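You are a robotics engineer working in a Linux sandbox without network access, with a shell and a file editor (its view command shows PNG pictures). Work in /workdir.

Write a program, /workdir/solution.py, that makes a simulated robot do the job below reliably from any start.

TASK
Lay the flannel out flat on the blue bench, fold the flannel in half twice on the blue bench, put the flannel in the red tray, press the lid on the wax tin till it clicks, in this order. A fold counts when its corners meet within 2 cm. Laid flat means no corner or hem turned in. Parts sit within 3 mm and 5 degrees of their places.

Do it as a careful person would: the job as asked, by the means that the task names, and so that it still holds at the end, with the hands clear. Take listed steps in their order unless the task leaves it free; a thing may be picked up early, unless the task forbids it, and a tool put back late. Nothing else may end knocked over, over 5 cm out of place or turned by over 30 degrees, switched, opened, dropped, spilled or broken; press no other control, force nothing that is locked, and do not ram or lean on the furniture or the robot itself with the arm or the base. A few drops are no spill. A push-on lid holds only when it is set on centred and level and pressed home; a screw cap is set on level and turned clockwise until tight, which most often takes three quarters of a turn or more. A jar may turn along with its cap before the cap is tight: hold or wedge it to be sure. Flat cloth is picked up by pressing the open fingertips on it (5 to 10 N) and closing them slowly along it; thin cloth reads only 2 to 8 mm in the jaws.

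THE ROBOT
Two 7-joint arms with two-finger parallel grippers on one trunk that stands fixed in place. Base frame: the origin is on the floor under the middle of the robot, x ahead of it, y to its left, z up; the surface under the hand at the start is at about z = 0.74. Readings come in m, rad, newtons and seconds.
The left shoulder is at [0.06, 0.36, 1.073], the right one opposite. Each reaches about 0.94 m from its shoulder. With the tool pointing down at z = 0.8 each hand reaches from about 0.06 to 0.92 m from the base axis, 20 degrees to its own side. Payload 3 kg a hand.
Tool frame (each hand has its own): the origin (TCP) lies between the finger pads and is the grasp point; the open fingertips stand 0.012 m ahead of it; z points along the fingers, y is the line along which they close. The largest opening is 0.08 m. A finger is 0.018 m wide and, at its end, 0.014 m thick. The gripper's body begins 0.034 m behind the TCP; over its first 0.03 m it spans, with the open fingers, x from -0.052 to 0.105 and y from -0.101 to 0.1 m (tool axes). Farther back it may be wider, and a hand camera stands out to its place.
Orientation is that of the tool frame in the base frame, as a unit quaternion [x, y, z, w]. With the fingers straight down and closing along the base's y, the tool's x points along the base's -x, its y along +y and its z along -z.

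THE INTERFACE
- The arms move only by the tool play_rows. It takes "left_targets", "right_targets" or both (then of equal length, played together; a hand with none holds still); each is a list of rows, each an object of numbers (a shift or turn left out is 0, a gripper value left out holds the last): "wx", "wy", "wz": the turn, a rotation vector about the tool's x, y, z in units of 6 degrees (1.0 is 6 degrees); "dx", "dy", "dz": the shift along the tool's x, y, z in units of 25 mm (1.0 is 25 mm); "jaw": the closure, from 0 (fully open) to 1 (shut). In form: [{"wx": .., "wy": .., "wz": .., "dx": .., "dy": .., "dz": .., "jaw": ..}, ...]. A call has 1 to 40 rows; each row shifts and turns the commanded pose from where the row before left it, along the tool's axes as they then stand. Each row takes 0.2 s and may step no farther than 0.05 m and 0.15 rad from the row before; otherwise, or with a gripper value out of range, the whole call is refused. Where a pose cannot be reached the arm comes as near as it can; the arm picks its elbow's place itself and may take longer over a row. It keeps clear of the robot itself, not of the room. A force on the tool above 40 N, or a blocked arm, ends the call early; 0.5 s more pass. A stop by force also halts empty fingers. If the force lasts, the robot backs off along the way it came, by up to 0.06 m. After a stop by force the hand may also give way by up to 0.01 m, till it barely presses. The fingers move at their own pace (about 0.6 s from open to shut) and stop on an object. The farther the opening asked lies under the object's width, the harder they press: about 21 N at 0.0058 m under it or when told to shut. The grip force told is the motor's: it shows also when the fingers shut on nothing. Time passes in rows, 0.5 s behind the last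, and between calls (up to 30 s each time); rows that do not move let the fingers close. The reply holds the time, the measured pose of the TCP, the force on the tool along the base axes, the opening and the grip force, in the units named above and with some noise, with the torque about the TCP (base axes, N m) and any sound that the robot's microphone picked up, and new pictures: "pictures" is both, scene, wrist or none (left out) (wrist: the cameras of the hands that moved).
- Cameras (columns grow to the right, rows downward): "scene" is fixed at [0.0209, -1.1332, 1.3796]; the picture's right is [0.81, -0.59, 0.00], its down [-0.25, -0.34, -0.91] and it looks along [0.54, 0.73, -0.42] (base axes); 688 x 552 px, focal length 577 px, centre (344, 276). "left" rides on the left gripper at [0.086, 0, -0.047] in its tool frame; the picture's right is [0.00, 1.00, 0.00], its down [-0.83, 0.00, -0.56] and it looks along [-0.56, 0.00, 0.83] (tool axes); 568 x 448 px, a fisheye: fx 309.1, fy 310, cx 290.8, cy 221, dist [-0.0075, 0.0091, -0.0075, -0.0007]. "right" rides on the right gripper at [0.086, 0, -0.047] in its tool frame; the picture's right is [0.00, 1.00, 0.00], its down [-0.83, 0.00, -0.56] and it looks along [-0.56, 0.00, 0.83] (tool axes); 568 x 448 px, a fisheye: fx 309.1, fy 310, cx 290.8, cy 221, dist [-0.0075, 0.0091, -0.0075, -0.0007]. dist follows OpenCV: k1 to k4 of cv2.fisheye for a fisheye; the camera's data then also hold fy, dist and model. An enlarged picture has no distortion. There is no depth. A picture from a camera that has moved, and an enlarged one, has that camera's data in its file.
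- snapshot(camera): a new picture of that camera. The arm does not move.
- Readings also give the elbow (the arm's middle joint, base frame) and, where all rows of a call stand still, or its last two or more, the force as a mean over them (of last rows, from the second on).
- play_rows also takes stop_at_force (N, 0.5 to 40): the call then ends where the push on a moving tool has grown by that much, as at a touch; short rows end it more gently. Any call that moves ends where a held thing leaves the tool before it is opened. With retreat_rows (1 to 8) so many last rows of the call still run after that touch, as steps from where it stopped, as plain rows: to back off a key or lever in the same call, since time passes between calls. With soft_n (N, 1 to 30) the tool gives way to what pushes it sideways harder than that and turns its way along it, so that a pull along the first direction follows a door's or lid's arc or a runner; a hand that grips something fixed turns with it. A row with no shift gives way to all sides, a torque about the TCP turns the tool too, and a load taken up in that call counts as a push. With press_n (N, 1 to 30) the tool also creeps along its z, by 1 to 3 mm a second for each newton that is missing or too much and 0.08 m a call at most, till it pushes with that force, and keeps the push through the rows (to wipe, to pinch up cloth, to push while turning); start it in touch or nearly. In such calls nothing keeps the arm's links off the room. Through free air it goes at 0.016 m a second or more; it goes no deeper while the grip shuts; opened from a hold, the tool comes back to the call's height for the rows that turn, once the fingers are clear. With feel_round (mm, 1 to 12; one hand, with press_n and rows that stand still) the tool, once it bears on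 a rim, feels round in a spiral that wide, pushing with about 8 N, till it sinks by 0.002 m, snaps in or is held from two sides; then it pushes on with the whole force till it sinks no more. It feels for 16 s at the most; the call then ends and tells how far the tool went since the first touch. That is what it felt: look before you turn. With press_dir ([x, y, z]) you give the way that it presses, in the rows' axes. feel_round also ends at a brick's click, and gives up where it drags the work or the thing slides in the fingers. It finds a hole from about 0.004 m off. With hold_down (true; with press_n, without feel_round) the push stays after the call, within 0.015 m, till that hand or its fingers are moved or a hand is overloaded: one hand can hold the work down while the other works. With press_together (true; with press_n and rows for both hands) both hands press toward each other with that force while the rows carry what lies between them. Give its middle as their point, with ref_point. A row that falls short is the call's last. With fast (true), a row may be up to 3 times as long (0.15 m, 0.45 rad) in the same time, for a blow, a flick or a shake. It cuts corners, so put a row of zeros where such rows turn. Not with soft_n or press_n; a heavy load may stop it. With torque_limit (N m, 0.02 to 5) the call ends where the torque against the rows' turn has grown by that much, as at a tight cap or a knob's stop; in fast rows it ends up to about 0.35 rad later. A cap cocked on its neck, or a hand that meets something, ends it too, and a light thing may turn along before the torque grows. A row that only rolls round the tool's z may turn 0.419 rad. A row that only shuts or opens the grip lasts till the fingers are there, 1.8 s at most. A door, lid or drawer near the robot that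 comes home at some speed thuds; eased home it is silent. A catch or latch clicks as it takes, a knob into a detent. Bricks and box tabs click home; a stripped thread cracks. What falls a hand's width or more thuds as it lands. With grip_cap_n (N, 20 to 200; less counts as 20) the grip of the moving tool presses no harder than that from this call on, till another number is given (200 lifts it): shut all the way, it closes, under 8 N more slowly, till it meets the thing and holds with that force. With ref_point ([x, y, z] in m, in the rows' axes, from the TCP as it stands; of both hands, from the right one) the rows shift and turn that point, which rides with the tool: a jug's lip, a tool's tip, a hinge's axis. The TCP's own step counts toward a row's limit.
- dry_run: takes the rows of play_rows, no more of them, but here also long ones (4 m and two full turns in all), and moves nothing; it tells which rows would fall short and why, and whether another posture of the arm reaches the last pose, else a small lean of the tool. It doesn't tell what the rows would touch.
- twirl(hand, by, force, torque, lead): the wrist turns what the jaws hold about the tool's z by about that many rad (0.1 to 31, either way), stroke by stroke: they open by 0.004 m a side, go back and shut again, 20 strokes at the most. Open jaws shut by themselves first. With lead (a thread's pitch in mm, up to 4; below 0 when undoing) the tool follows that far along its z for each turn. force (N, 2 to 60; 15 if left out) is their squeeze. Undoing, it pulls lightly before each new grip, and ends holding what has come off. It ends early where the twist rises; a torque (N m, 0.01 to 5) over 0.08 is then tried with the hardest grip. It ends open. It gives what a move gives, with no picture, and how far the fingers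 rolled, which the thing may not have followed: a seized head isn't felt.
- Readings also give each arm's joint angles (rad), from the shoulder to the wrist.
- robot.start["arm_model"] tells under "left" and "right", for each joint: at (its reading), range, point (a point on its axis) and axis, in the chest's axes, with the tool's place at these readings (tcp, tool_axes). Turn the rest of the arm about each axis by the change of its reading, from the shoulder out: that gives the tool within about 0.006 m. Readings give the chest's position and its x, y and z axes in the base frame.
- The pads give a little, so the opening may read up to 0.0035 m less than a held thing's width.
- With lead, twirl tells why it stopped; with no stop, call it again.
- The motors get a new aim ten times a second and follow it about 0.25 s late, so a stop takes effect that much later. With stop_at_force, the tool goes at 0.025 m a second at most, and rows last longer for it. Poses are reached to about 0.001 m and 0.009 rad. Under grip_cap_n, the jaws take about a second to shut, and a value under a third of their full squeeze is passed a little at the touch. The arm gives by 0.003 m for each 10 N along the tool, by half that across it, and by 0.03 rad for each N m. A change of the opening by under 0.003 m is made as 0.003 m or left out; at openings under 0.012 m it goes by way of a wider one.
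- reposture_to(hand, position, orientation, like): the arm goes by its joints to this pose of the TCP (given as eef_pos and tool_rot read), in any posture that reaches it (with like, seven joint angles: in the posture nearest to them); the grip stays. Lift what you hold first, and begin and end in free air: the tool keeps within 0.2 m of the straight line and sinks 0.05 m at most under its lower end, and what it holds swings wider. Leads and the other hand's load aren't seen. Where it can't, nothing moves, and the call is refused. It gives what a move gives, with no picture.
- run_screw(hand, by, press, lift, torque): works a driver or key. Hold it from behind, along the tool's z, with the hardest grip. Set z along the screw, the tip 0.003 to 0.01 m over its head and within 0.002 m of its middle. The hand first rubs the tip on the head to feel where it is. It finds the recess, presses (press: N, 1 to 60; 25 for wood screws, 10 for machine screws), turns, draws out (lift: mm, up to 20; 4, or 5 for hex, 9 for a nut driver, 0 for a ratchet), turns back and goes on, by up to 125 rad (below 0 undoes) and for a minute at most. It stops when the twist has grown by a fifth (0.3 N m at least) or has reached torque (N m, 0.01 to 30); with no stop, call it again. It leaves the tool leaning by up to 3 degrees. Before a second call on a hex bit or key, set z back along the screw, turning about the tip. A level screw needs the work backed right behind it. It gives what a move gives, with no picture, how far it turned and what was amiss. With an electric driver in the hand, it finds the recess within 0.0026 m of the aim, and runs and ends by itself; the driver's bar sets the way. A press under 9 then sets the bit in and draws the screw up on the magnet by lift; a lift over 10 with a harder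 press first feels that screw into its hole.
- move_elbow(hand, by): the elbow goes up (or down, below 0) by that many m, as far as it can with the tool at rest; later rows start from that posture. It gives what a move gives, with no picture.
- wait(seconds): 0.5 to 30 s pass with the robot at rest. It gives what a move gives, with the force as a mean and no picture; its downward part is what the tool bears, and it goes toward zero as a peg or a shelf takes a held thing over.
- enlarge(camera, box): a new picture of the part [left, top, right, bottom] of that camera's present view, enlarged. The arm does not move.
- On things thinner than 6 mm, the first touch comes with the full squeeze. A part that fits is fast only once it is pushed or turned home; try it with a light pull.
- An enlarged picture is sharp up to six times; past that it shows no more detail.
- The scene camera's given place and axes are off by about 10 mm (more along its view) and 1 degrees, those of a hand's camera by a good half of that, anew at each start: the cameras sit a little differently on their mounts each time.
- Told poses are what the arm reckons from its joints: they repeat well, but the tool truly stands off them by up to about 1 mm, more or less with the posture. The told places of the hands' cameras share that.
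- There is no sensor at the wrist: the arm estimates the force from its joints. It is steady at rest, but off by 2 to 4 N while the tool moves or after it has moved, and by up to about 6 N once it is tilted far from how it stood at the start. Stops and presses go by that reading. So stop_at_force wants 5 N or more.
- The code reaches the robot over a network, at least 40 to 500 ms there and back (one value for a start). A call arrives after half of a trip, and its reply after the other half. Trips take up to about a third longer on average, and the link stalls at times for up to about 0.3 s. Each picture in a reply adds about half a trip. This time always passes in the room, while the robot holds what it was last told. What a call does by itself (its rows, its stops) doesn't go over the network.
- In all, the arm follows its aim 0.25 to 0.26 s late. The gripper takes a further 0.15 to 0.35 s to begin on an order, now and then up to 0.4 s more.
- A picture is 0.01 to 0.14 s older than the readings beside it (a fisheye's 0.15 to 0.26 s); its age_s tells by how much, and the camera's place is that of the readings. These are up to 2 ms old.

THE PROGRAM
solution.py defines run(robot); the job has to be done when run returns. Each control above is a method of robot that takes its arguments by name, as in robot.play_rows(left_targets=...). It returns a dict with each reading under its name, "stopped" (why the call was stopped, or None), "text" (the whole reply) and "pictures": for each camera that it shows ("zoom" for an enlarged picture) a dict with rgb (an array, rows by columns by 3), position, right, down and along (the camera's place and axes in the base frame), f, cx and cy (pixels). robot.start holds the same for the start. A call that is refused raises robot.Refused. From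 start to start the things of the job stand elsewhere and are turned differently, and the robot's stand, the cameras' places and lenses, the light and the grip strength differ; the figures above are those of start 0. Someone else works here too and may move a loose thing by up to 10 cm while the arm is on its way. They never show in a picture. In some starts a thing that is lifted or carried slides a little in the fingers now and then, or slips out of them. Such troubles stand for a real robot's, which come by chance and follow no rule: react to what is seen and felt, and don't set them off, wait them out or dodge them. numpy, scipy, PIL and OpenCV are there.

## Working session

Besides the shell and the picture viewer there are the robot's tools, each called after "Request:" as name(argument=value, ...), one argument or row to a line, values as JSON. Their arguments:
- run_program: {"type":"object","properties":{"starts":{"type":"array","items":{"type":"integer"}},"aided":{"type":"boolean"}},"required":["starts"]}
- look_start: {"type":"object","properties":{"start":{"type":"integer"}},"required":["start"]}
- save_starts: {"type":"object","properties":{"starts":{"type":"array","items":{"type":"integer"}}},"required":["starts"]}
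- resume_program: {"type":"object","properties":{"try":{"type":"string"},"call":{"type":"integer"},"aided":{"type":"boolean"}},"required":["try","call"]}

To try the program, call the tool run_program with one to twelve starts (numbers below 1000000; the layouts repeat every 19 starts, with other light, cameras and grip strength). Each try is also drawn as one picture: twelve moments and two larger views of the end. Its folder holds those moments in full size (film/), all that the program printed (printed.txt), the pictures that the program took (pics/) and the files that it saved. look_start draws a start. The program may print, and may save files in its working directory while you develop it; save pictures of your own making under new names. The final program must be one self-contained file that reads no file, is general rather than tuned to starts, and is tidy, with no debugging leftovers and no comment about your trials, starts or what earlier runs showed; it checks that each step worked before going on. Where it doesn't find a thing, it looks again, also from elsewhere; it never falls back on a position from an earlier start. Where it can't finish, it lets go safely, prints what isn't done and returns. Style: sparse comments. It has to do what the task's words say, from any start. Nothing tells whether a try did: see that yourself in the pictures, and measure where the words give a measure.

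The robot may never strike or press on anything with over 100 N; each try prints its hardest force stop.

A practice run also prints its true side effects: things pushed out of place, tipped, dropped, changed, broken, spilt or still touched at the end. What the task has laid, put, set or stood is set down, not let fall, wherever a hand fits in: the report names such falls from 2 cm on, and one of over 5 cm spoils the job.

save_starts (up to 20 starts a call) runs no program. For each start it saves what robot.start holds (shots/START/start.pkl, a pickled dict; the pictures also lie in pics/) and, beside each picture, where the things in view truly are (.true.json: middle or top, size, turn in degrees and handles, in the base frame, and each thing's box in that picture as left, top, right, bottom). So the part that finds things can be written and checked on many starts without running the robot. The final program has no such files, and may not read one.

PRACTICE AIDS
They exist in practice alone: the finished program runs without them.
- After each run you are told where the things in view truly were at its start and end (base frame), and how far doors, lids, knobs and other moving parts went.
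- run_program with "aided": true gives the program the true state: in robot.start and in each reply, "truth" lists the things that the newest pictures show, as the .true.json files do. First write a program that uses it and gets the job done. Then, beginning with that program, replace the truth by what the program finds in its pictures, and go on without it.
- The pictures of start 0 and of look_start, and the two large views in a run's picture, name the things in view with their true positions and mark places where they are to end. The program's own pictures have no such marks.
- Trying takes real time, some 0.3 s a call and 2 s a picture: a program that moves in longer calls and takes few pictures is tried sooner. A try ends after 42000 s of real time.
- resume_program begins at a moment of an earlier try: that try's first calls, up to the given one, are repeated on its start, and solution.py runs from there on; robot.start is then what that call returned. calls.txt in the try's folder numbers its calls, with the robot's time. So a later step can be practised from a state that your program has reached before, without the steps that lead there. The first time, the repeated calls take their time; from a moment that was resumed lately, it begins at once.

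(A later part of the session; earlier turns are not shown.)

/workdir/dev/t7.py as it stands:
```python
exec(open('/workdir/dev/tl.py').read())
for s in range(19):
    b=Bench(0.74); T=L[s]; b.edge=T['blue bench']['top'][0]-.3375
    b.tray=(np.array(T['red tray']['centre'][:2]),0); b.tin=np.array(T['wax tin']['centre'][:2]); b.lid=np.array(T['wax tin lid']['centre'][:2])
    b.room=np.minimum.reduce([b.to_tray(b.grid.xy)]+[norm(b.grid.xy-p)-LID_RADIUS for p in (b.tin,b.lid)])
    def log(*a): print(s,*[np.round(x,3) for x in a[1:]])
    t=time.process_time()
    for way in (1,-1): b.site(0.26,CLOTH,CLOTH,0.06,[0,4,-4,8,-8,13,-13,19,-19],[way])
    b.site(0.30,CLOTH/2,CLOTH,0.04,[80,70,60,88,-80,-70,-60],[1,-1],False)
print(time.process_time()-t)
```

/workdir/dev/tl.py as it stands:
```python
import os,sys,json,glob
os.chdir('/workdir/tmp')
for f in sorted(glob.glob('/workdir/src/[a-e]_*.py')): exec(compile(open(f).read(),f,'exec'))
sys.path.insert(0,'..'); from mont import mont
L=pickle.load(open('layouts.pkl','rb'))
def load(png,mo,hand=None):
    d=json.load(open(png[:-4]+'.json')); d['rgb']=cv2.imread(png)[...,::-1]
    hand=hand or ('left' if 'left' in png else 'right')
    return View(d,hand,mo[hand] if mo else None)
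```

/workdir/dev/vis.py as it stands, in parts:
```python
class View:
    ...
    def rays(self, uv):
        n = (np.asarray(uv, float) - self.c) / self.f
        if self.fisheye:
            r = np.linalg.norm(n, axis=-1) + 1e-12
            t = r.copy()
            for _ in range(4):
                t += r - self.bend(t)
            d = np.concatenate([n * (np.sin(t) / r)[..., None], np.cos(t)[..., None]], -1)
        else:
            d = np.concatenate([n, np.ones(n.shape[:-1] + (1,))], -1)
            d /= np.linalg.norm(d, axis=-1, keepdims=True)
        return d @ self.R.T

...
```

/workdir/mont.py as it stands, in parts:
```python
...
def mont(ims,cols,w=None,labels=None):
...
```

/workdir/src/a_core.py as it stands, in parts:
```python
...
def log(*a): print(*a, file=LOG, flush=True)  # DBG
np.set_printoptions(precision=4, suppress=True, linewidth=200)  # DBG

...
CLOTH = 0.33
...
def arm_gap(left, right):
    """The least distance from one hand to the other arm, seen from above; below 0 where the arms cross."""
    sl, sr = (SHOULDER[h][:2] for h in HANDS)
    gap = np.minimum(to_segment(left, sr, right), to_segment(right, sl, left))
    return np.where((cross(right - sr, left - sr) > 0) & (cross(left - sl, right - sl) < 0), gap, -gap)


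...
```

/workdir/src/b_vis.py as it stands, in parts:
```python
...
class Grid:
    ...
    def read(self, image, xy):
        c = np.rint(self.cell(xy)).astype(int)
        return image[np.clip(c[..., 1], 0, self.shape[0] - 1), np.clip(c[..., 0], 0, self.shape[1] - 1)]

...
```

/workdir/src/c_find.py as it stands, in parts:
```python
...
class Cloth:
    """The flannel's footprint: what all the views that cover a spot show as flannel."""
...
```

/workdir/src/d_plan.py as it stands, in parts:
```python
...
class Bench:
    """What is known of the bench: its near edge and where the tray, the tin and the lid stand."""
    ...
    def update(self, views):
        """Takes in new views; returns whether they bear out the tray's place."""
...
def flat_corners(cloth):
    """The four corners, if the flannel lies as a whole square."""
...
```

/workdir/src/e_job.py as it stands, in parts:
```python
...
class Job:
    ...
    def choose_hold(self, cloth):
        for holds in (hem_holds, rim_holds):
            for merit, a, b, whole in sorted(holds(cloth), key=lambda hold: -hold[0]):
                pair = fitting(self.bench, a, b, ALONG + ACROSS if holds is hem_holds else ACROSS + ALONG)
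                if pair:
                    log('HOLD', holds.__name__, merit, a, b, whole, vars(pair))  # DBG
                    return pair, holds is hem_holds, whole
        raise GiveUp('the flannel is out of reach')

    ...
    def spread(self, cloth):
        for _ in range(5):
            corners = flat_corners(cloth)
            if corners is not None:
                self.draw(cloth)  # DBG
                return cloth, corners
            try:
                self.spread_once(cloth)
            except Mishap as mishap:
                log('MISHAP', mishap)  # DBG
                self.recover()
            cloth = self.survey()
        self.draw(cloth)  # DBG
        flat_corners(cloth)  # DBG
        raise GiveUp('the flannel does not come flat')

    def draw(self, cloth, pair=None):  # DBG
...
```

```bash
cd /workdir; sed -i 's/(cross(right - sr, left - sr) > 0) & (cross(left - sl, right - sl) < 0)/(cross(right - sr, left - sr) > 0) | (cross(left - sl, right - sl) < 0)/' src/a_core.py; python3 dev/t7.py | awk 'NR%3==0'
cat > dev/build.sh <<'E'
#!/bin/bash
cd /workdir; cat src/[a-e]_*.py dev/$1.py > solution.py; python3 -m py_compile solution.py && wc -l solution.py
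E
chmod +x dev/build.sh
cat > dev/fake.py <<'E'
"""Dry check of the program's logic against a kinematic stand-in that replays stored pictures."""
exec(open('/workdir/dev/tl.py').read())
def log(*a): print(*a)
for s in (1,3,5,6,7,8):
    r=f'../runs/004_start{s}'
    mo,z=pickle.load(open(r+'/cal.pkl','rb'))
    b=Bench(z); T=L[s]; b.edge=T['blue bench']['top'][0]-.3375
    l=sorted(glob.glob(r+'/pics/*left.png')); rr=sorted(glob.glob(r+'/pics/*right.png'))
    print(b.update([load(l[1],mo),load(rr[1],mo)]),b.tray,b.tin,b.lid)
    for k in (2,-1):
        vs=[load(l[k],mo),load(rr[k],mo)]
        t=time.process_time()
        print(b.update(vs))
        c=Cloth(vs,z+0.002)
        j=Job.__new__(Job); j.bench=b; j.arms=type('A',(),dict(truth={},count=s*10+k))
        flat_corners(c)
        p,_,_=j.choose_hold(c); print(c.whole,time.process_time()-t); j.draw(c,p)
cv2.imwrite('m.png',mont(sorted(glob.glob('d01_*.png')),4,430))
E
rm -f tmp/d0*.png; python3 dev/fake.py | cut -c1-250
```

```text
0 -0.053 [0.536 0.03 ] 70 1 0.06 0.083 0.09 0.225
1 -0.095 [ 0.636 -0.042] 60 1 0.049 0.084 0.047 0.18
2 -0.077 [ 0.616 -0.042] 60 1 0.057 0.052 0.065 0.191
3 -0.218 [ 0.674 -0.096] 60 1 0.037 0.089 0.026 0.116
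4 -0.062 [ 0.494 -0.204] 60 -1 0.075 0.052 0.214 0.078
5 -0.067 [ 0.604 -0.048] 60 1 0.063 0.101 0.078 0.192
6 -0.099 [ 0.636 -0.036] 60 1 0.049 0.054 0.045 0.183
7 -0.068 [ 0.604 -0.048] 60 1 0.063 0.083 0.078 0.192
8 -0.094 [ 0.636 -0.042] 60 1 0.049 0.097 0.047 0.18
9 -0.094 [ 0.636 -0.042] 60 1 0.049 0.097 0.047 0.18
10 -0.098 [ 0.636 -0.036] 60 1 0.049 0.059 0.045 0.183
11 -0.148 [ 0.624 -0.024] 60 1 0.037 0.029 0.052 0.193
12 -0.247 [ 0.612 -0.012] 60 1 0.025 0.023 0.058 0.203
13 -0.249 [ 0.668 -0.114] 60 1 0.03 0.063 0.036 0.104
14 -0.306 [ 0.674 -0.072] 60 1 0.037 0.02 0.02 0.135
15 -0.067 [ 0.604 -0.048] 60 1 0.063 0.099 0.078 0.192
16 -0.095 [ 0.532 -0.246] 60 -1 0.065 0.043 0.16 0.056
17 -0.05 [ 0.56  -0.006] 60 1 0.072 0.09 0.103 0.25
18 -0.058 [ 0.488 -0.144] 70 -1 0.057 0.052 0.198 0.061
True (array([0.551, 0.232]), 0.0) [ 0.4325 -0.408 ] [ 0.5425 -0.352 ]
True
FLAT? [[0.5602, -0.239], [0.5829, -0.213], [0.6265, -0.2264], [0.5047, 0.0269]] [0.0345 0.0456 0.281  0.2716] 0.08614236017774621 0.32712580348943976 [83, 108, 92, 93] [np.float64(0.003), np.float64(0.0022), np.float64(0.0015), np.float64(0.0021)]
HOLD hem_holds 0.235 [0.5245 0.0051] [ 0.6362 -0.0986] False {'middle': array([ 0.5804, -0.0467]), 'turn': np.float64(47.12479650960148), 'span': np.float64(0.15241111754137915), 'yaws': array([-90.,  90.])}
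True 0.251779297
STATE 1 call 12 area 0.33 [(83, np.float64(3.0), np.float64(0.21), np.False_), (108, np.float64(2.2), np.float64(0.62), np.False_), (92, np.float64(1.5), np.float64(0.1), (45, 128)), (138, np.float64(0.7), np.float64(0.76), np.False_), (93, np.float6
True
HOLD rim_holds 0.18200274723201296 [ 0.5717 -0.23  ] [ 0.4617 -0.375 ] False {'middle': array([ 0.5167, -0.3025]), 'turn': np.float64(-37.184706453233105), 'span': np.float64(0.18200274723201296), 'yaws': array([-90.,  90.])}
False 0.5474420799999999
STATE 1 call 9 area 0.37 [(162, np.float64(0.0), np.float64(1.7), np.False_), (165, np.float64(0.0), np.float64(1.21), np.False_), (84, np.float64(0.3), np.float64(1.48), np.False_), (46, np.float64(4.3), np.float64(0.44), np.False_), (67, np.float64
True (array([0.601, 0.181]), 0.0) [ 0.5985 -0.466 ] [ 0.7705 -0.458 ]
True
FLAT? [[0.5769, -0.2246], [0.6095, -0.2091], [0.6566, -0.2085], [0.5565, -0.0225]] [0.0361 0.0472 0.2113 0.2032] 0.07958444587658103 0.2506244260789715 [107, 91, 97, 84] [np.float64(0.0017), np.float64(0.0016), np.float64(0.0017), np.float64(0.0023)]
HOLD rim_holds 0.24284966502567074 [ 0.5483 -0.0401] [ 0.6453 -0.1951] False {'middle': array([ 0.5968, -0.1176]), 'turn': np.float64(32.03859814900795), 'span': np.float64(0.18284966502567074), 'yaws': array([-90.,  90.])}
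True 0.2738941949999998
STATE 1 call 32 area 0.25 [(107, np.float64(1.7), np.float64(0.14), np.False_), (91, np.float64(1.6), np.float64(0.09), (31, 45)), (97, np.float64(1.7), np.float64(0.17), (44, 146)), (112, np.float64(1.2), np.float64(0.36), np.False_), (84, np.float6
True
HOLD hem_holds 0.34299999999999997 [ 0.5336 -0.2819] [ 0.5509 -0.0197] False {'middle': array([ 0.5423, -0.1508]), 'turn': np.float64(-3.778986293449975), 'span': np.float64(0.26278267665820604), 'yaws': array([0., 0.])}
True 0.2339380219999998
STATE 1 call 29 area 0.93 [(92, np.float64(2.0), np.float64(0.14), (318, 324)), (104, np.float64(1.2), np.float64(0.22), (326, 296)), (163, np.float64(0.0), np.float64(0.79), np.False_), (85, np.float64(1.7), np.float64(0.18), (299, 299)), (129, np.f
True (array([0.501, 0.23 ]), 0.0) [ 0.7345 -0.396 ] [ 0.3945 -0.346 ]
True
FLAT? [[0.4815, -0.2344], [0.5117, -0.2177], [0.5607, -0.2253], [0.4514, -0.0011]] [0.0345 0.0496 0.2495 0.2353] 0.09003185979720907 0.28408631772268134 [111, 92, 93, 72] [np.float64(0.0015), np.float64(0.0028), np.float64(0.0016), np.float64(0.0032)
HOLD rim_holds 0.2538878210651556 [ 0.4489 -0.0221] [ 0.5509 -0.2101] False {'middle': array([ 0.4999, -0.1161]), 'turn': np.float64(28.48218574704046), 'span': np.float64(0.2138878210651556), 'yaws': array([-90.,  90.])}
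True 0.31486215100000026
STATE 1 call 52 area 0.28 [(111, np.float64(1.5), np.float64(0.4), np.False_), (92, np.float64(2.8), np.float64(0.38), (25, 47)), (93, np.float64(1.6), np.float64(0.2), (46, 105)), (167, np.float64(0.0), np.float64(1.57), np.False_), (72, np.float64(
True
FLAT? [[0.4145, -0.1895], [0.4777, -0.1968], [0.5345, 0.1228], [0.4186, 0.0931]] [0.0636 0.3246 0.1197 0.2827] 0.037196983651308226 0.2693572084481175 [87, 93, 89, 112] [np.float64(0.0018), np.float64(0.0018), np.float64(0.0), np.float64(0.0008)]
HOLD hem_holds 0.257 [ 0.4288 -0.1625] [0.4422 0.0315] False {'middle': array([ 0.4355, -0.0655]), 'turn': np.float64(-3.946148647739278), 'span': np.float64(0.1944925168875781), 'yaws': array([-90.,  90.])}
True 0.24337034699999993
STATE 1 call 49 area 0.27 [(87, np.float64(1.8), np.float64(0.21), (251, 62)), (93, np.float64(1.8), np.float64(0.16), (61, 185)), (126, np.float64(1.2), np.float64(0.34), np.False_), (153, np.float64(0.0), np.float64(1.18), np.False_), (89, np.float
True (array([0.549, 0.231]), 0.0) [ 0.4665 -0.468 ] [ 0.4805 -0.276 ]
True
FLAT? [[0.6862, -0.1842], [0.7332, -0.16], [0.6875, -0.0545], [0.5048, -0.0069]] [0.0529 0.115  0.1888 0.2537] 0.09829334587631161 0.28984389348025713 [83, 78, 93, 98] [np.float64(0.0037), np.float64(0.002), np.float64(0.0017), np.float64(0.002)]
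HOLD rim_holds 0.30074052421642683 [ 0.5134 -0.0218] [ 0.7134 -0.1558] False {'middle': array([ 0.6134, -0.0888]), 'turn': np.float64(56.177914782506036), 'span': np.float64(0.2407405242164268), 'yaws': array([-90.,  90.])}
True 0.30732643800000004
STATE 1 call 62 area 0.29 [(83, np.float64(3.7), np.float64(0.28), np.False_), (78, np.float64(2.0), np.float64(0.29), (47, 41)), (93, np.float64(1.7), np.float64(0.33), (120, 16)), (143, np.float64(0.0), np.float64(1.61), np.False_), (149, np.float6
True
HOLD rim_holds 0.241639806596362 [0.7308 0.1033] [0.5068 0.0443] False {'middle': array([0.6188, 0.0738]), 'turn': np.float64(-75.2438474516877), 'span': np.float64(0.231639806596362), 'yaws': array([-90.,  90.])}
True 0.4228144440000001
STATE 1 call 59 area 0.26 [(88, np.float64(2.7), np.float64(0.31), (197, 72)), (162, np.float64(0.0), np.float64(2.07), np.False_), (159, np.float64(0.0), np.float64(2.14), np.False_), (127, np.float64(0.8), np.float64(0.23), np.False_), (101, np.flo
True (array([0.501, 0.23 ]), 0.0) [ 0.4725 -0.462 ] [ 0.6585 -0.418 ]
True
HOLD rim_holds 0.2408706051168264 [ 0.4111 -0.1418] [ 0.5811 -0.2488] False {'middle': array([ 0.4961, -0.1953]), 'turn': np.float64(57.81320595903742), 'span': np.float64(0.2008706051168264), 'yaws': array([-90.,  90.])}
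True 0.29477983399999985
STATE 1 call 72 area 0.25 [(123, np.float64(0.8), np.float64(0.96), np.False_), (114, np.float64(1.2), np.float64(0.19), np.False_), (119, np.float64(0.9), np.float64(0.41), np.False_), (78, np.float64(1.4), np.float64(0.4), (39, 53)), (114, np.float
True
HOLD hem_holds 0.321 [ 0.4392 -0.161 ] [0.6122 0.0075] False {'middle': array([ 0.5257, -0.0767]), 'turn': np.float64(-45.74599176972572), 'span': np.float64(0.24145246272062384), 'yaws': array([0., 0.])}
True 0.2518248449999998
STATE 1 call 69 area 0.68 [(117, np.float64(0.8), np.float64(1.22), np.False_), (135, np.float64(0.2), np.float64(0.24), np.False_), (117, np.float64(1.8), np.float64(0.26), np.False_), (138, np.float64(0.9), np.float64(1.17), np.False_), (92, np.flo
True (array([0.549, 0.23 ]), 0.0) [ 0.4465 -0.372 ] [ 0.5865 -0.394 ]
True
FLAT? [[0.5706, -0.2149], [0.632, -0.2059], [0.6766, -0.198], [0.554, 0.0197]] [0.0621 0.0453 0.2499 0.2352] 0.08444095104896095 0.2939302112029384 [94, 112, 103, 109] [np.float64(0.0017), np.float64(0.0006), np.float64(0.002), np.float64(0.0022)]
HOLD rim_holds 0.26091174708466724 [0.5543 0.0046] [ 0.6653 -0.1864] False {'middle': array([ 0.6098, -0.0909]), 'turn': np.float64(30.163091238439307), 'span': np.float64(0.22091174708466726), 'yaws': array([-90.,  90.])}
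True 0.2886774129999994
STATE 1 call 82 area 0.29 [(94, np.float64(1.7), np.float64(0.1), (185, 75)), (112, np.float64(0.6), np.float64(0.32), np.False_), (103, np.float64(2.0), np.float64(0.28), (46, 127)), (160, np.float64(0.0), np.float64(0.78), np.False_), (146, np.floa
True
FLAT? [[0.79, -0.2474], [0.739, 0.1064], [0.6958, 0.1128], [0.5113, -0.0764]] [0.3574 0.0436 0.2643 0.327 ] 0.037153209403284745 0.5156932966023875 [90, 114, 91, 91] [np.float64(0.0016), np.float64(0.0012), np.float64(0.0017), np.float64(0.0019)]
HOLD hem_holds 1.2679822506631966 [ 0.7676 -0.2273] [ 0.5401 -0.0842] True {'middle': array([ 0.6538, -0.1558]), 'turn': np.float64(57.84250327619185), 'span': np.float64(0.2687363020852098), 'yaws': array([-180.,    0.])}
True 0.23428638200000051
STATE 1 call 79 area 0.52 [(90, np.float64(1.6), np.float64(0.15), (327, 93)), (114, np.float64(1.2), np.float64(0.1), np.False_), (91, np.float64(1.7), np.float64(0.36), (41, 36)), (151, np.float64(0.0), np.float64(1.38), np.False_), (91, np.float64
```

View /workdir/tmp/m.png

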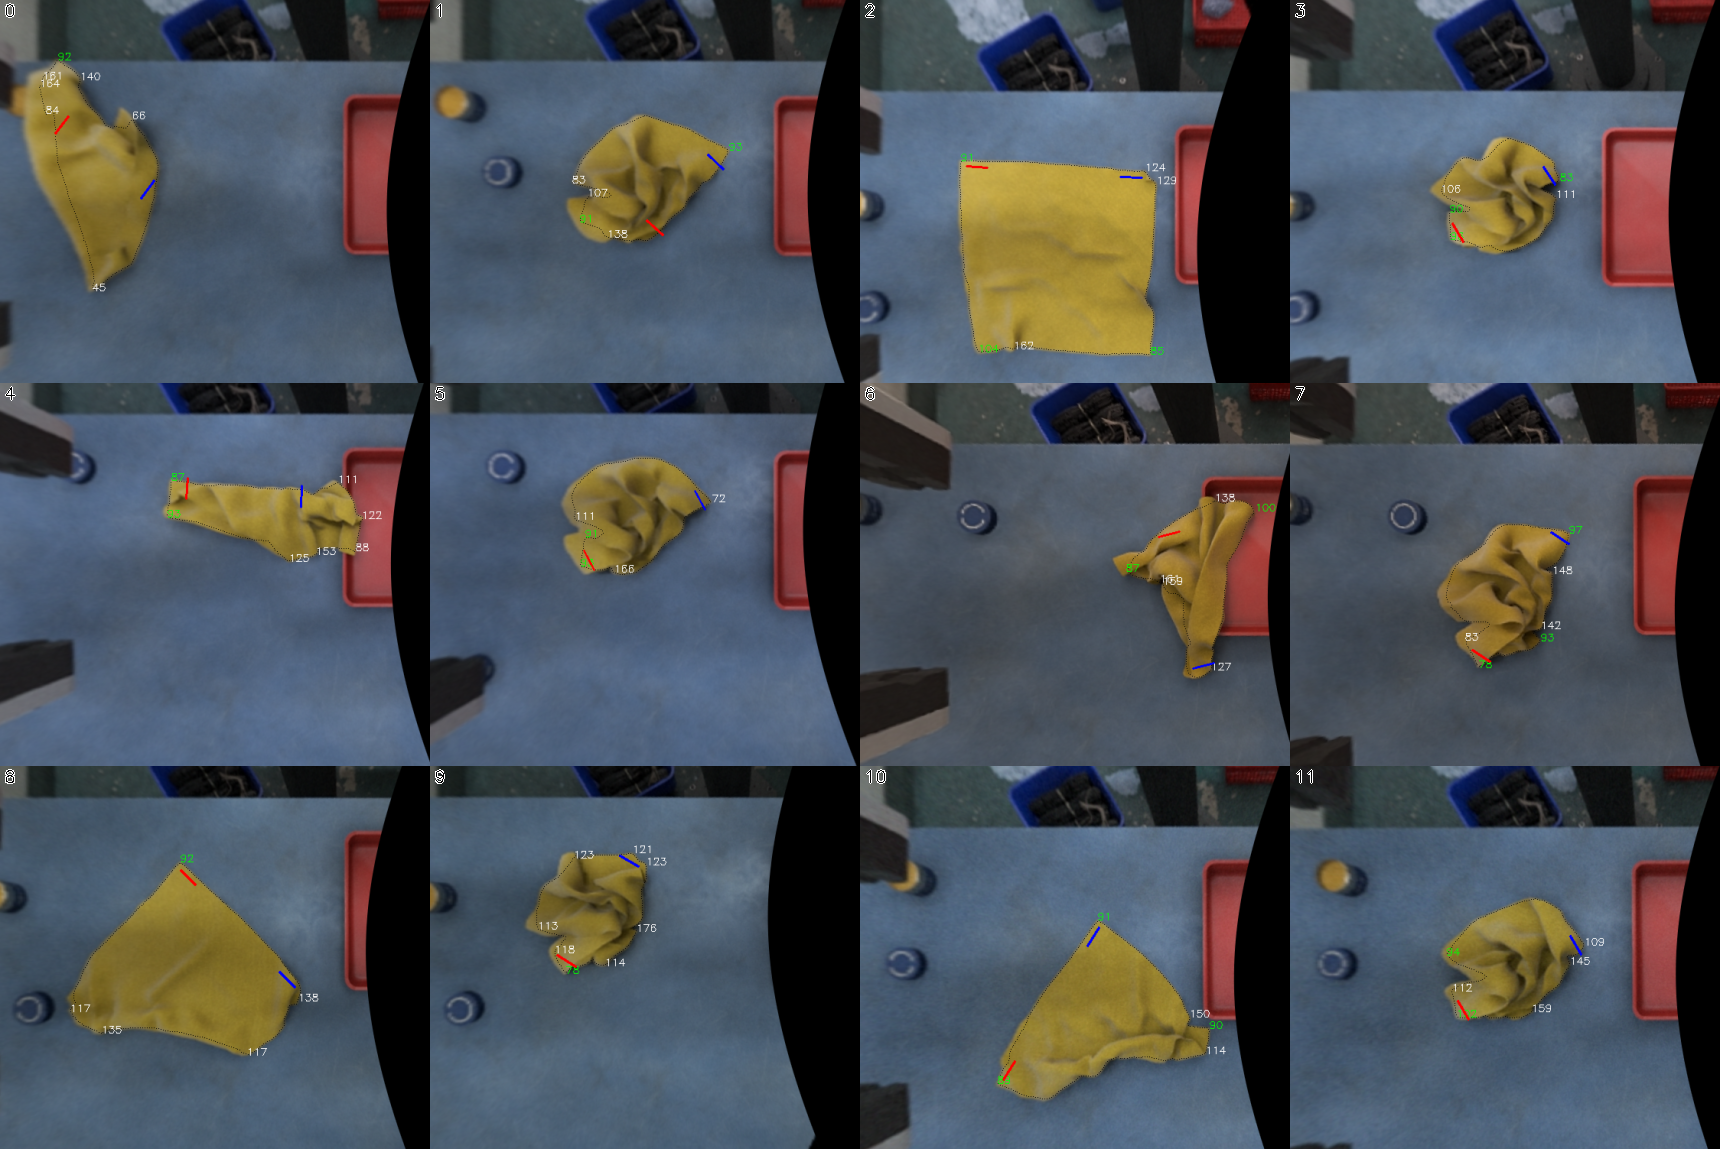

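```bash
cd /workdir; python3 - <<'E'
s=open('src/e_job.py').read()
s=s.replace("for holds in (hem_holds, rim_holds):","for holds in (hem_holds, rim_holds)[int(cloth.area < 0.4 * CLOTH ** 2):]:")
s=s.replace("for _ in range(5):\n            corners","for _ in range(4):\n            corners")
open('src/e_job.py','w').write(s)
s=open('src/a_core.py').read()
s=s.replace("linewidth=200)","linewidth=200, legacy='1.25')")
open('src/a_core.py','w').write(s)
E
dev/build.sh m1
```

```text
925 solution.py
```

Request:
run_program(
  starts=[0,1,2,3,4,6],
  aided=true,
)

```text
start 0: the program ran to its end; ended at 104 s after 40 calls; force stops 1, the hardest at 40 N; side effects: none; picture: runs/007_start0/film.png
truly, at the start (base frame, m): flannel middle [0.463, -0.04, 0.761], its own corners [[0.476, -0.032, 0.741], [0.558, -0.106, 0.741], [0.484, -0.158, 0.741], [0.381, 0.051, 0.742]], 31% lying open; blue bench top [0.597, -0.15, 0.74], turned -90.0 degrees; red tray top [0.45, 0.28, 0.744], turned -90.0 degrees; wax tin middle [0.358, -0.33, 0.753], turned -133.0 degrees; wax tin lid middle [0.617, -0.331, 0.746], turned -179.0 degrees; red tray middle [0.45, 0.28, 0.755], turned -90.0 degrees
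truly, at the end (base frame, m): flannel middle [0.518, -0.069, 0.742], its own corners [[0.357, 0.101, 0.741], [0.362, -0.231, 0.741], [0.618, -0.235, 0.744], [0.616, 0.088, 0.761]], 89% lying open; blue bench top [0.597, -0.15, 0.74], turned -90.0 degrees; red tray top [0.45, 0.28, 0.744], turned -90.0 degrees; wax tin middle [0.358, -0.33, 0.753], turned -133.0 degrees; wax tin lid middle [0.617, -0.331, 0.746], turned -179.0 degrees; red tray middle [0.45, 0.28, 0.755], turned -90.0 degrees
gave up the flannel does not come flat

start 1: the program ran to its end; ended at 82 s after 32 calls; force stops 0; side effects: none; picture: runs/007_start1/film.png
truly, at the start (base frame, m): flannel middle [0.579, -0.124, 0.76], its own corners [[0.592, -0.132, 0.741], [0.626, -0.227, 0.741], [0.56, -0.239, 0.741], [0.504, 0.028, 0.741]], 33% lying open; blue bench top [0.698, -0.2, 0.74], turned -90.0 degrees; red tray top [0.55, 0.23, 0.744], turned -90.0 degrees; wax tin middle [0.432, -0.412, 0.753], turned 103.0 degrees; wax tin lid middle [0.542, -0.353, 0.746], turned -97.0 degrees; red tray middle [0.55, 0.23, 0.755], turned -90.0 degrees
truly, at the end (base frame, m): flannel middle [0.57, -0.124, 0.756], its own corners [[0.589, -0.128, 0.741], [0.583, -0.249, 0.741], [0.502, -0.243, 0.741], [0.511, 0.056, 0.741]], 38% lying open; blue bench top [0.698, -0.2, 0.74], turned -90.0 degrees; red tray top [0.55, 0.23, 0.744], turned -90.0 degrees; wax tin middle [0.432, -0.412, 0.753], turned 103.0 degrees; wax tin lid middle [0.542, -0.353, 0.746], turned -97.0 degrees; red tray middle [0.55, 0.23, 0.755], turned -90.0 degrees
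gave up the flannel does not come flat

start 2: the program ran to its end; ended at 102 s after 33 calls; force stops 0; side effects: none; picture: runs/007_start2/film.png
truly, at the start (base frame, m): flannel middle [0.48, -0.119, 0.761], its own corners [[0.504, -0.107, 0.741], [0.604, -0.145, 0.741], [0.503, -0.225, 0.741], [0.367, -0.09, 0.741]], 30% lying open; blue bench top [0.648, -0.2, 0.74], turned -90.0 degrees; red tray top [0.5, 0.23, 0.744], turned -90.0 degrees; wax tin middle [0.388, -0.311, 0.753], turned 172.0 degrees; wax tin lid middle [0.512, -0.31, 0.746], turned -14.0 degrees; red tray middle [0.5, 0.23, 0.755], turned -90.0 degrees
truly, at the end (base frame, m): flannel middle [0.477, -0.119, 0.756], its own corners [[0.505, -0.105, 0.741], [0.595, -0.171, 0.741], [0.504, -0.226, 0.741], [0.312, -0.057, 0.741]], 34% lying open; blue bench top [0.648, -0.2, 0.74], turned -90.0 degrees; red tray top [0.5, 0.23, 0.744], turned -90.0 degrees; wax tin middle [0.388, -0.311, 0.753], turned 172.0 degrees; wax tin lid middle [0.512, -0.31, 0.746], turned -14.0 degrees; red tray middle [0.5, 0.23, 0.755], turned -90.0 degrees
gave up the flannel does not come flat

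start 3: the program ran to its end; ended at 158 s after 46 calls; force stops 1, the hardest at 40 N; side effects: none; picture: runs/007_start3/film.png
truly, at the start (base frame, m): flannel middle [0.6, -0.114, 0.759], its own corners [[0.605, -0.126, 0.743], [0.656, -0.209, 0.741], [0.565, -0.215, 0.741], [0.559, -0.031, 0.741]], 27% lying open; blue bench top [0.748, -0.25, 0.74], turned -90.0 degrees; red tray top [0.6, 0.18, 0.744], turned -90.0 degrees; wax tin middle [0.599, -0.466, 0.753], turned -139.0 degrees; wax tin lid middle [0.77, -0.459, 0.746], turned 63.0 degrees; red tray middle [0.6, 0.18, 0.755], turned -90.0 degrees
truly, at the end (base frame, m): flannel middle [0.749, -0.089, 0.745], its own corners [[0.874, -0.301, 0.744], [0.61, -0.127, 0.741], [0.781, 0.062, 0.748], [0.645, -0.107, 0.761]], 51% lying open; blue bench top [0.748, -0.25, 0.74], turned -90.0 degrees; red tray top [0.602, 0.181, 0.744], turned -92.0 degrees; wax tin middle [0.599, -0.466, 0.753], turned -139.0 degrees; wax tin lid middle [0.77, -0.459, 0.746], turned 63.0 degrees; red tray middle [0.602, 0.181, 0.755], turned -92.0 degrees
gave up the flannel does not come flat

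start 4: the program ran to its end; ended at 131 s after 45 calls; force stops 3, the hardest at 45 N; side effects: none; picture: runs/007_start4/film.png
truly, at the start (base frame, m): flannel middle [0.476, -0.074, 0.761], its own corners [[0.494, -0.081, 0.741], [0.528, -0.174, 0.741], [0.436, -0.155, 0.741], [0.43, 0.077, 0.741]], 29% lying open; blue bench top [0.598, -0.2, 0.74], turned -90.0 degrees; red tray top [0.45, 0.23, 0.744], turned -90.0 degrees; wax tin middle [0.423, -0.297, 0.753], turned 60.0 degrees; wax tin lid middle [0.408, -0.439, 0.746], turned 87.0 degrees; red tray middle [0.45, 0.23, 0.755], turned -90.0 degrees
truly, at the end (base frame, m): flannel middle [0.548, -0.08, 0.745], its own corners [[0.435, -0.043, 0.741], [0.62, -0.232, 0.767], [0.381, -0.122, 0.741], [0.568, 0.124, 0.741]], 54% lying open; blue bench top [0.598, -0.2, 0.74], turned -90.0 degrees; red tray top [0.444, 0.246, 0.744], turned -86.0 degrees; wax tin middle [0.423, -0.297, 0.753], turned 60.0 degrees; wax tin lid middle [0.408, -0.439, 0.746], turned 87.0 degrees; red tray middle [0.444, 0.246, 0.755], turned -86.0 degrees
gave up the flannel does not come flat

start 6: the program ran to its end; ended at 124 s after 38 calls; force stops 1, the hardest at 40 N; side effects: none; picture: runs/007_start6/film.png
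truly, at the start (base frame, m): flannel middle [0.628, -0.106, 0.76], its own corners [[0.645, -0.104, 0.741], [0.734, -0.163, 0.741], [0.63, -0.21, 0.741], [0.507, -0.005, 0.741]], 31% lying open; blue bench top [0.698, -0.2, 0.74], turned -90.0 degrees; red tray top [0.55, 0.23, 0.744], turned -90.0 degrees; wax tin middle [0.466, -0.47, 0.753], turned -142.0 degrees; wax tin lid middle [0.48, -0.277, 0.746], turned -146.0 degrees; red tray middle [0.55, 0.23, 0.755], turned -90.0 degrees
truly, at the end (base frame, m): flannel middle [0.627, -0.103, 0.746], its own corners [[0.494, -0.06, 0.741], [0.66, -0.308, 0.743], [0.473, -0.087, 0.745], [0.728, 0.079, 0.741]], 47% lying open; blue bench top [0.698, -0.2, 0.74], turned -90.0 degrees; red tray top [0.559, 0.227, 0.744], turned -89.0 degrees; wax tin middle [0.466, -0.47, 0.753], turned -142.0 degrees; wax tin lid middle [0.48, -0.277, 0.746], turned -146.0 degrees; red tray middle [0.559, 0.227, 0.755], turned -89.0 degrees
gave up the flannel does not come flat
```

```bash
cd /workdir; cat > dev/dm.py <<'E'
import sys,glob,cv2,os
sys.path.insert(0,'/workdir'); from mont import mont
r=sys.argv[1]; w=int(sys.argv[2]) if len(sys.argv)>2 else 300
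rows=[sorted(glob.glob(d+'/d[0-9]*.png')) for d in sorted(glob.glob(f'/workdir/runs/{r}*'))]
n=int(sys.argv[3]) if len(sys.argv)>3 else max(map(len,rows))
import numpy as np
ims=[];lab=[]
for row in rows:
    for k in range(-(-len(row)//n)*n):
        if k<len(row): ims.append(row[k]); lab.append(row[k].split('/')[-2][9:]+' '+os.path.basename(row[k])[:-4])
        else: ims.append(np.zeros((10,100,3),np.uint8)); lab.append('')
cv2.imwrite('/workdir/tmp/m.png',mont(ims,n,w,lab))
E
python3 dev/dm.py 007 350; grep -v TRUE runs/007_start0/log.txt | cut -c1-290
```

```text
#1 play_rows t=2.0 real=6.1 stop=None l:[0.3996 0.1799 1.1201 0.     0.1146] F[0.4, -1.8, 1.1] w0.0361 g0.0 r:[ 0.3996 -0.3801  1.1205  0.0002 -0.2292] F[0.3, 1.3, -2.3] w0.0363 g0.0
#2 play_rows t=5.4 real=8.8 stop=None l:[  0.5499   0.0401   1.079  -89.8379   0.0002] F[-1.6, -1.2, 0.9] w0.0361 g0.2 r:[ 0.5503 -0.2599  1.0779 90.3233  0.242 ] F[-0.1, 1.5, -0.5] w0.0363 g0.0
CAL 1394 1069 array([ 0.0059, -0.1   ,  0.1418, -0.0021,  0.0058,  0.0093,  0.0051, -0.0976,  0.1598, -0.004 ,  0.0054,  0.    , -0.1793])
BENCH 0.5607029776057715 0.26 (array([0.451, 0.281]), 0.0) [ 0.358 -0.33 ] [ 0.618 -0.332]
FLAT? [[0.485, -0.1589], [0.5109, -0.1175], [0.5314, 0.0089], [0.3567, 0.0461]] [0.0488 0.1281 0.1787 0.2419] 0.08606165553677442 0.2930853994490358 [79, 99, 112, 113] [0.0019, 0.0022, 0.0024, 0.0009]
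HOLD rim_holds 0.24701932276963912 [0.3663 0.0347] [ 0.4703 -0.1443] False {'middle': array([ 0.4183, -0.0548]), 'turn': 30.156827076971155, 'span': 0.2070193227696391, 'yaws': array([-90.,  90.])}
STATE 1 call 2 area 0.29 [(79, 1.9, 0.19, (170, 83)), (99, 2.2, 0.33, (47, 46)), (66, 3.6, 0.39, False), (122, 0.6, 1.72, False), (116, 1.9, 0.65, False), (112, 2.4, 0.29, False), (138, 0.3, 0.37, False), (113, 0.9, 0.21, False)]
#3 play_rows t=11.6 real=12.3 stop=None l:[  0.3676   0.0349   0.8395 -59.9021  -0.027 ] F[0.7, 0.9, 0.9] w0.0361 g0.1 r:[  0.4707  -0.1437   0.8406 119.8422   0.0835] F[-0.6, -0.8, -0.8] w0.0363 g0.0
BARE 123
BARE 0
#4 play_rows t=13.2 real=7.2 stop=None l:[  0.3664   0.0349   0.7596 -59.9024  -0.2138] F[0.0, -0.1, 2.3] w0.0361 g0.0 r:[  0.4704  -0.1445   0.7588 120.2546  -0.0846] F[-0.4, 0.2, -1.1] w0.0363 g0.1
#5 play_rows t=21.1 real=72.9 stop=None l:[  0.3664   0.0339   0.7539 -60.1017  -0.4277] F[-1.2, -0.3, 5.4] w0.0118 g20.7 r:[  0.4714  -0.1438   0.754  120.5102   0.0569] F[-0.9, -0.6, 5.5] w0.0029 g5.1
#6 play_rows t=21.9 real=11.0 stop=None l:[  0.3665   0.0338   0.7538 -60.1017  -0.4277] F[-2.8, 1.9, 13.5] w0.0118 g21.2 r:[  0.4714  -0.1438   0.754  120.5102   0.0569] F[-1.0, -1.0, 6.5] w0.0029 g4.8
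#7 play_rows t=22.9 real=8.7 stop=None l:[  0.366    0.0356   0.7718 -59.589    0.3552] F[0.6, 0.1, 1.3] w0.0115 g20.7 r:[  0.4698  -0.1452   0.7706 119.8993   0.0574] F[-1.0, 0.4, 0.5] w0.0027 g4.7
SITE -0.005965107050301927 [ 0.65  -0.072] 0 1 0.064 0.07511657606680426 0.12938990893531266 0.3697675585327312
#8 play_rows t=26.0 real=26.3 stop=None l:[  0.449    0.0311   1.1237 -90.       0.    ] F[0.3, -1.5, 0.4] w0.0118 g20.8 r:[ 0.4499 -0.1765  1.1239 89.5951 -0.3239] F[-0.7, 2.9, -0.7] w0.0027 g4.4
#9 play_rows t=29.0 real=25.7 stop=stopped in row 12 (left hand): the force on the tool changed by as much as was asked; the commanded pose now lies on the row's line, as far along as t l:[  0.4488   0.0783   1.1242 -89.8379  -0.0812] F[0.6, -2.6, 1.6] w0.012 g21.3 r:[ 0.4498 -0.2236  1.12
TAUT 0.30190165617299947 2.6500000000000004 was 0.2070193227696391
SITE -0.005687653145331985 [ 0.65  -0.072] 0 1 0.064 0.07511657606680426 0.13705739883003942 0.3816710559573361
#10 play_rows t=31.1 real=18.2 stop=None l:[  0.2497   0.0764   1.0883 -90.3246   0.3246] F[0.5, -0.4, -0.5] w0.012 g21.1 r:[ 0.2502 -0.2213  1.0885 90.1618  0.4051] F[1.9, 1.0, -0.8] w0.0027 g4.8
#11 play_rows t=35.8 real=37.4 stop=None l:[  0.6513   0.0749   0.7604 -89.8377  -0.2432] F[-0.5, 0.2, 2.7] w0.012 g20.5 r:[ 0.6502 -0.2169  0.7594 90.405  -0.0813] F[1.3, 0.5, 3.0] w0.0032 g5.8
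#12 play_rows t=37.2 real=12.1 stop=None l:[  0.6513   0.0758   0.76   -89.8377  -0.2432] F[-1.2, -0.1, 2.3] w0.046 g0.0 r:[ 0.6497 -0.2172  0.759  90.3241 -0.0808] F[1.1, 1.4, -0.3] w0.0462 g0.0
#13 play_rows t=40.0 real=18.8 stop=None l:[  0.4995   0.0769   1.0799 -89.838   -0.0809] F[0.7, -0.1, 2.7] w0.0359 g0.0 r:[ 0.5003 -0.2217  1.0803 89.8379  0.1621] F[-0.3, 0.3, 0.0] w0.0361 g0.0
HOLD hem_holds 1.2468440297238563 [ 0.3893 -0.19  ] [0.3987 0.0879] True {'middle': array([ 0.394 , -0.0511]), 'turn': -1.9266527668673632, 'span': 0.2780412709841116, 'yaws': array([0., 0.])}
STATE 2 call 13 area 0.86 [(90, 1.8, 0.19, (332, 274)), (130, 0.3, 0.49, False), (144, 0.0, 0.28, False), (96, 1.8, 0.27, (299, 281)), (88, 1.5, 0.23, (287, 334))]
#14 play_rows t=43.8 real=9.9 stop=None l:[ 0.3994  0.089   0.8402 -2.0623 -0.1125] F[-1.6, 0.0, 1.7] w0.0359 g0.0 r:[ 0.3888 -0.1891  0.8405 -1.8335  0.231 ] F[0.7, -2.1, -0.9] w0.0361 g0.0
BARE 0
BARE 0
#15 play_rows t=45.4 real=4.4 stop=None l:[ 0.3985  0.0882  0.7592 -2.177   0.0044] F[-1.2, -2.3, 2.7] w0.0359 g0.1 r:[ 0.39   -0.19    0.7596 -2.2913 -0.2268] F[0.3, 1.0, -0.7] w0.0361 g0.1
#16 play_rows t=47.3 real=13.5 stop=None l:[ 0.398   0.0722  0.7558 -1.9479  0.0039] F[0.5, 1.7, 0.4] w0.0 g16.6 r:[ 0.3912 -0.174   0.7542 -1.9475 -0.1087] F[-0.3, -2.8, 7.7] w0.0021 g11.3
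#17 play_rows t=48.1 real=8.1 stop=None l:[ 0.3979  0.072   0.7558 -1.9479  0.0019] F[0.5, 1.6, 0.7] w0.0 g16.8 r:[ 0.391  -0.1739  0.7541 -1.8329 -0.1072] F[-2.4, -2.4, 16.7] w0.0021 g10.2
#18 play_rows t=49.6 real=11.7 stop=None l:[ 0.3977  0.0716  0.774  -1.8333  0.0018] F[-1.0, -0.4, 1.5] w0.0 g16.2 r:[ 0.39   -0.1742  0.7734 -2.0624 -0.3437] F[1.7, -0.1, -0.8] w0.0019 g10.1
MISHAP a hand has lost the flannel
#19 play_rows t=50.4 real=6.3 stop=None l:[ 0.3973  0.0717  0.7616 -1.9479  0.0039] F[-1.5, -1.0, 1.8] w0.0 g16.6 r:[ 0.3905 -0.1742  0.7628 -2.0615  0.4541] F[0.0, 0.3, -0.4] w0.0019 g10.8
#20 play_rows t=51.7 real=8.6 stop=None l:[ 0.3974  0.0719  0.7617 -1.9479  0.0039] F[-1.1, -1.0, 2.2] w0.0458 g0.1 r:[ 0.3904 -0.1742  0.7627 -2.0615  0.4541] F[0.2, 0.0, -0.5] w0.0462 g0.1
#21 play_rows t=55.4 real=12.2 stop=None l:[  0.5224   0.0922   1.0803 -89.9996  -0.5673] F[1.6, -1.8, 2.1] w0.0357 g0.1 r:[ 0.5202 -0.2106  1.0795 90.0807 -0.0807] F[1.6, 1.8, -2.6] w0.0361 g0.1
FLAT? [[0.3725, -0.2097], [0.6505, -0.2392], [0.6653, 0.0819], [0.3898, 0.1164]] [0.2796 0.3214 0.2776 0.3266] 0.01319856978312316 0.8604315886134066 [82, 87, 95, 90] [0.0023, 0.0009, 0.0016, 0.0006]
HOLD hem_holds 1.2343358033905323 [ 0.3795 -0.1791] [0.3993 0.0879] True {'middle': array([ 0.3894, -0.0456]), 'turn': -4.2350940768346845, 'span': 0.2677484015245656, 'yaws': array([0., 0.])}
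STATE 3 call 21 area 0.86 [(82, 2.3, 0.25, (328, 283)), (87, 0.9, 0.34, (284, 318)), (95, 1.6, 0.26, (323, 280)), (90, 0.6, 0.21, (286, 327))]
#22 play_rows t=59.1 real=10.3 stop=None l:[ 0.3991  0.0892  0.8395 -4.128   0.1269] F[2.8, -0.6, 3.4] w0.0357 g0.0 r:[ 0.3794 -0.1783  0.8409 -4.3571  0.1276] F[-0.5, 1.1, -0.1] w0.0361 g0.0
BARE 0
BARE 0
#23 play_rows t=60.7 real=5.7 stop=None l:[ 0.3998  0.087   0.7591 -4.1277  0.0083] F[1.2, -1.4, 1.2] w0.0357 g0.1 r:[ 0.3798 -0.1796  0.7593 -4.2415  0.3352] F[-0.4, 0.3, -1.7] w0.0361 g0.0
#24 play_rows t=63.1 real=19.7 stop=None l:[ 0.3978  0.0716  0.7557 -4.1275 -0.1104] F[-1.8, 0.1, -0.3] w0.0 g16.8 r:[ 0.3814 -0.163   0.7543 -4.3571 -0.1276] F[1.2, -0.5, 3.4] w0.0027 g20.7
#25 play_rows t=63.9 real=8.0 stop=None l:[ 0.3978  0.0717  0.7557 -4.1275 -0.1104] F[-1.5, 0.1, -0.4] w0.0 g16.6 r:[ 0.3807 -0.1636  0.7543 -4.3568 -0.0131] F[-0.4, -0.3, 1.9] w0.0027 g20.1
#26 play_rows t=64.7 real=7.8 stop=stopped in row 1 (right hand): the force on the tool passed its limit at 40 N (the readings are from after the stop); the commanded pose is now the me l:[ 0.3976  0.0715  0.7562 -4.1274 -0.225 ] F[-0.1, -1.2, -0.5] w0.0 g16.2 r:[ 0.3805 -0.1631  0.754  -4
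MISHAP a hand has lost the flannel
#27 play_rows t=65.6 real=6.8 stop=None l:[ 0.3979  0.0718  0.7616 -4.1275 -0.1104] F[0.0, -1.0, 0.2] w0.0 g16.6 r:[ 0.3807 -0.1632  0.7616 -4.3567 -0.2291] F[-0.9, -1.0, -1.2] w0.0025 g21.1
#28 play_rows t=67.3 real=9.2 stop=None l:[ 0.3979  0.0717  0.7617 -4.1275 -0.1104] F[0.2, -1.1, 0.3] w0.046 g0.0 r:[ 0.3807 -0.1633  0.7615 -4.3567 -0.2291] F[-0.8, -1.0, -1.0] w0.046 g0.1
#29 play_rows t=71.0 real=10.6 stop=None l:[  0.5222   0.0897   1.079  -90.1616   0.1616] F[-1.1, -1.0, 0.6] w0.0359 g0.0 r:[ 0.5226 -0.2117  1.0792 90.1616  0.1616] F[-1.0, 0.5, -1.8] w0.0359 g0.1
FLAT? [[0.3661, -0.1958], [0.6512, -0.2399], [0.6647, 0.0858], [0.3877, 0.1189]] [0.2885 0.3259 0.279  0.3155] 0.013615746858367566 0.8764830119375573 [109, 89, 95, 88] [0.0008, 0.0011, 0.0019, 0.0015]
HOLD hem_holds 1.2161942884768608 [0.6643 0.0566] [ 0.6455 -0.2103] True {'middle': array([ 0.6549, -0.0769]), 'turn': -4.038208128192991, 'span': 0.26749100710954343, 'yaws': array([0., 0.])}
STATE 4 call 29 area 0.88 [(109, 0.8, 0.35, False), (89, 1.1, 0.31, (288, 323)), (95, 1.9, 0.24, (326, 281)), (88, 1.5, 0.22, (287, 317))]
#30 play_rows t=74.9 real=10.2 stop=None l:[ 0.6646  0.0555  0.8408 -3.6697 -0.1256] F[0.3, -0.3, 1.1] w0.0359 g0.0 r:[ 0.6457 -0.2093  0.8405 -4.127  -0.2167] F[-0.8, -1.2, 0.1] w0.0359 g0.0
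BARE 108
BARE 9
#31 play_rows t=76.5 real=7.0 stop=None l:[ 0.6673  0.0557  0.7652 -4.2422 -0.2291] F[-1.0, 0.2, 11.4] w0.0359 g0.3 r:[ 0.6457 -0.2106  0.7595 -4.1274  0.1063] F[1.0, 0.1, 0.0] w0.0359 g0.0
#32 play_rows t=78.8 real=22.5 stop=None l:[ 0.6636  0.0398  0.7607 -4.127  -0.2167] F[1.6, -1.7, 5.2] w0.0021 g20.8 r:[ 0.6484 -0.1944  0.7551 -4.1279 -0.2332] F[0.3, -1.9, 4.5] w0.0025 g17.1
#33 play_rows t=79.7 real=7.2 stop=None l:[ 0.6635  0.0399  0.7607 -4.127  -0.2167] F[1.7, -1.7, 5.5] w0.0021 g21.1 r:[ 0.6484 -0.1944  0.7551 -4.1279 -0.2332] F[0.3, -2.1, 4.8] w0.0025 g17.7
#34 play_rows t=80.7 real=9.5 stop=None l:[ 0.6635  0.0413  0.7729 -4.1275  0.1104] F[0.3, -1.5, 2.5] w0.0021 g21.0 r:[ 0.6449 -0.1941  0.7699 -4.1279  0.3478] F[0.5, -0.4, -0.2] w0.0025 g18.0
SITE -0.005965107050301927 [ 0.65  -0.072] 0 1 0.064 0.07511657606680426 0.12938990893531266 0.3697675585327312
#35 play_rows t=84.1 real=27.7 stop=None l:[0.4506 0.0462 1.125  0.0001 0.1146] F[0.6, -0.1, 1.2] w0.0021 g20.7 r:[ 0.45   -0.1896  1.1243  0.1146  0.0002] F[0.9, 2.0, -1.4] w0.0025 g17.5
#36 play_rows t=85.3 real=8.4 stop=stopped in row 3 (left hand): the force on the tool changed by as much as was asked; the commanded pose now lies on the row's line, as far along as th l:[0.4506 0.0513 1.1249 0.0001 0.1146] F[-0.7, -0.2, 1.5] w0.0021 g20.7 r:[ 0.45   -0.1948  1.1244  0.11
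TAUT 0.24610073140890903 0.4 was 0.23549100710954343
SITE -0.006406302817476272 [ 0.65  -0.072] 0 1 0.064 0.07511657606680426 0.12543817862526707 0.3637018027933842
#37 play_rows t=87.4 real=17.1 stop=None l:[ 0.2501  0.0488  1.089  -0.1148  0.1148] F[1.7, -2.8, 1.5] w0.0021 g20.8 r:[ 0.2502 -0.1942  1.0883  0.1146 -0.0001] F[0.2, 1.7, -0.7] w0.0025 g17.2
#38 play_rows t=92.2 real=30.0 stop=None l:[ 0.6507  0.05    0.7605 -0.1146 -0.1146] F[-0.9, -3.7, 4.3] w0.0021 g21.1 r:[ 0.6501 -0.1946  0.7595  0.1146 -0.    ] F[-0.8, -0.4, -0.1] w0.0025 g18.2
#39 play_rows t=100.2 real=40.2 stop=None l:[ 0.6505  0.0657  0.7552 -0.1146  0.0001] F[-0.5, -2.4, 2.5] w0.0359 g0.0 r:[ 0.6504 -0.2089  0.7546  0.1146 -0.1146] F[-0.2, 3.4, 4.4] w0.0361 g0.0
#40 play_rows t=103.9 real=11.0 stop=None l:[  0.4986   0.0792   1.0785 -89.9185  -0.2431] F[-0.4, 0.2, 1.3] w0.0359 g0.1 r:[ 0.5    -0.2216  1.0778 89.838   0.0809] F[0.8, -0.9, -0.2] w0.0365 g0.1
STATE 5 call 40 area 0.90 [(102, 1.0, 0.17, (329, 290)), (86, 2.1, 0.18, (290, 322)), (81, 3.2, 0.65, False), (90, 1.7, 0.21, (297, 327))]
FLAT? [[0.3658, -0.2307], [0.6565, -0.2365], [0.6529, 0.0905], [0.3597, 0.0977]] [0.2908 0.327  0.2933 0.3284] 0.010263511577378709 0.8970339761248851 [102, 86, 81, 90] [0.001, 0.0021, 0.0032, 0.0017]
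```

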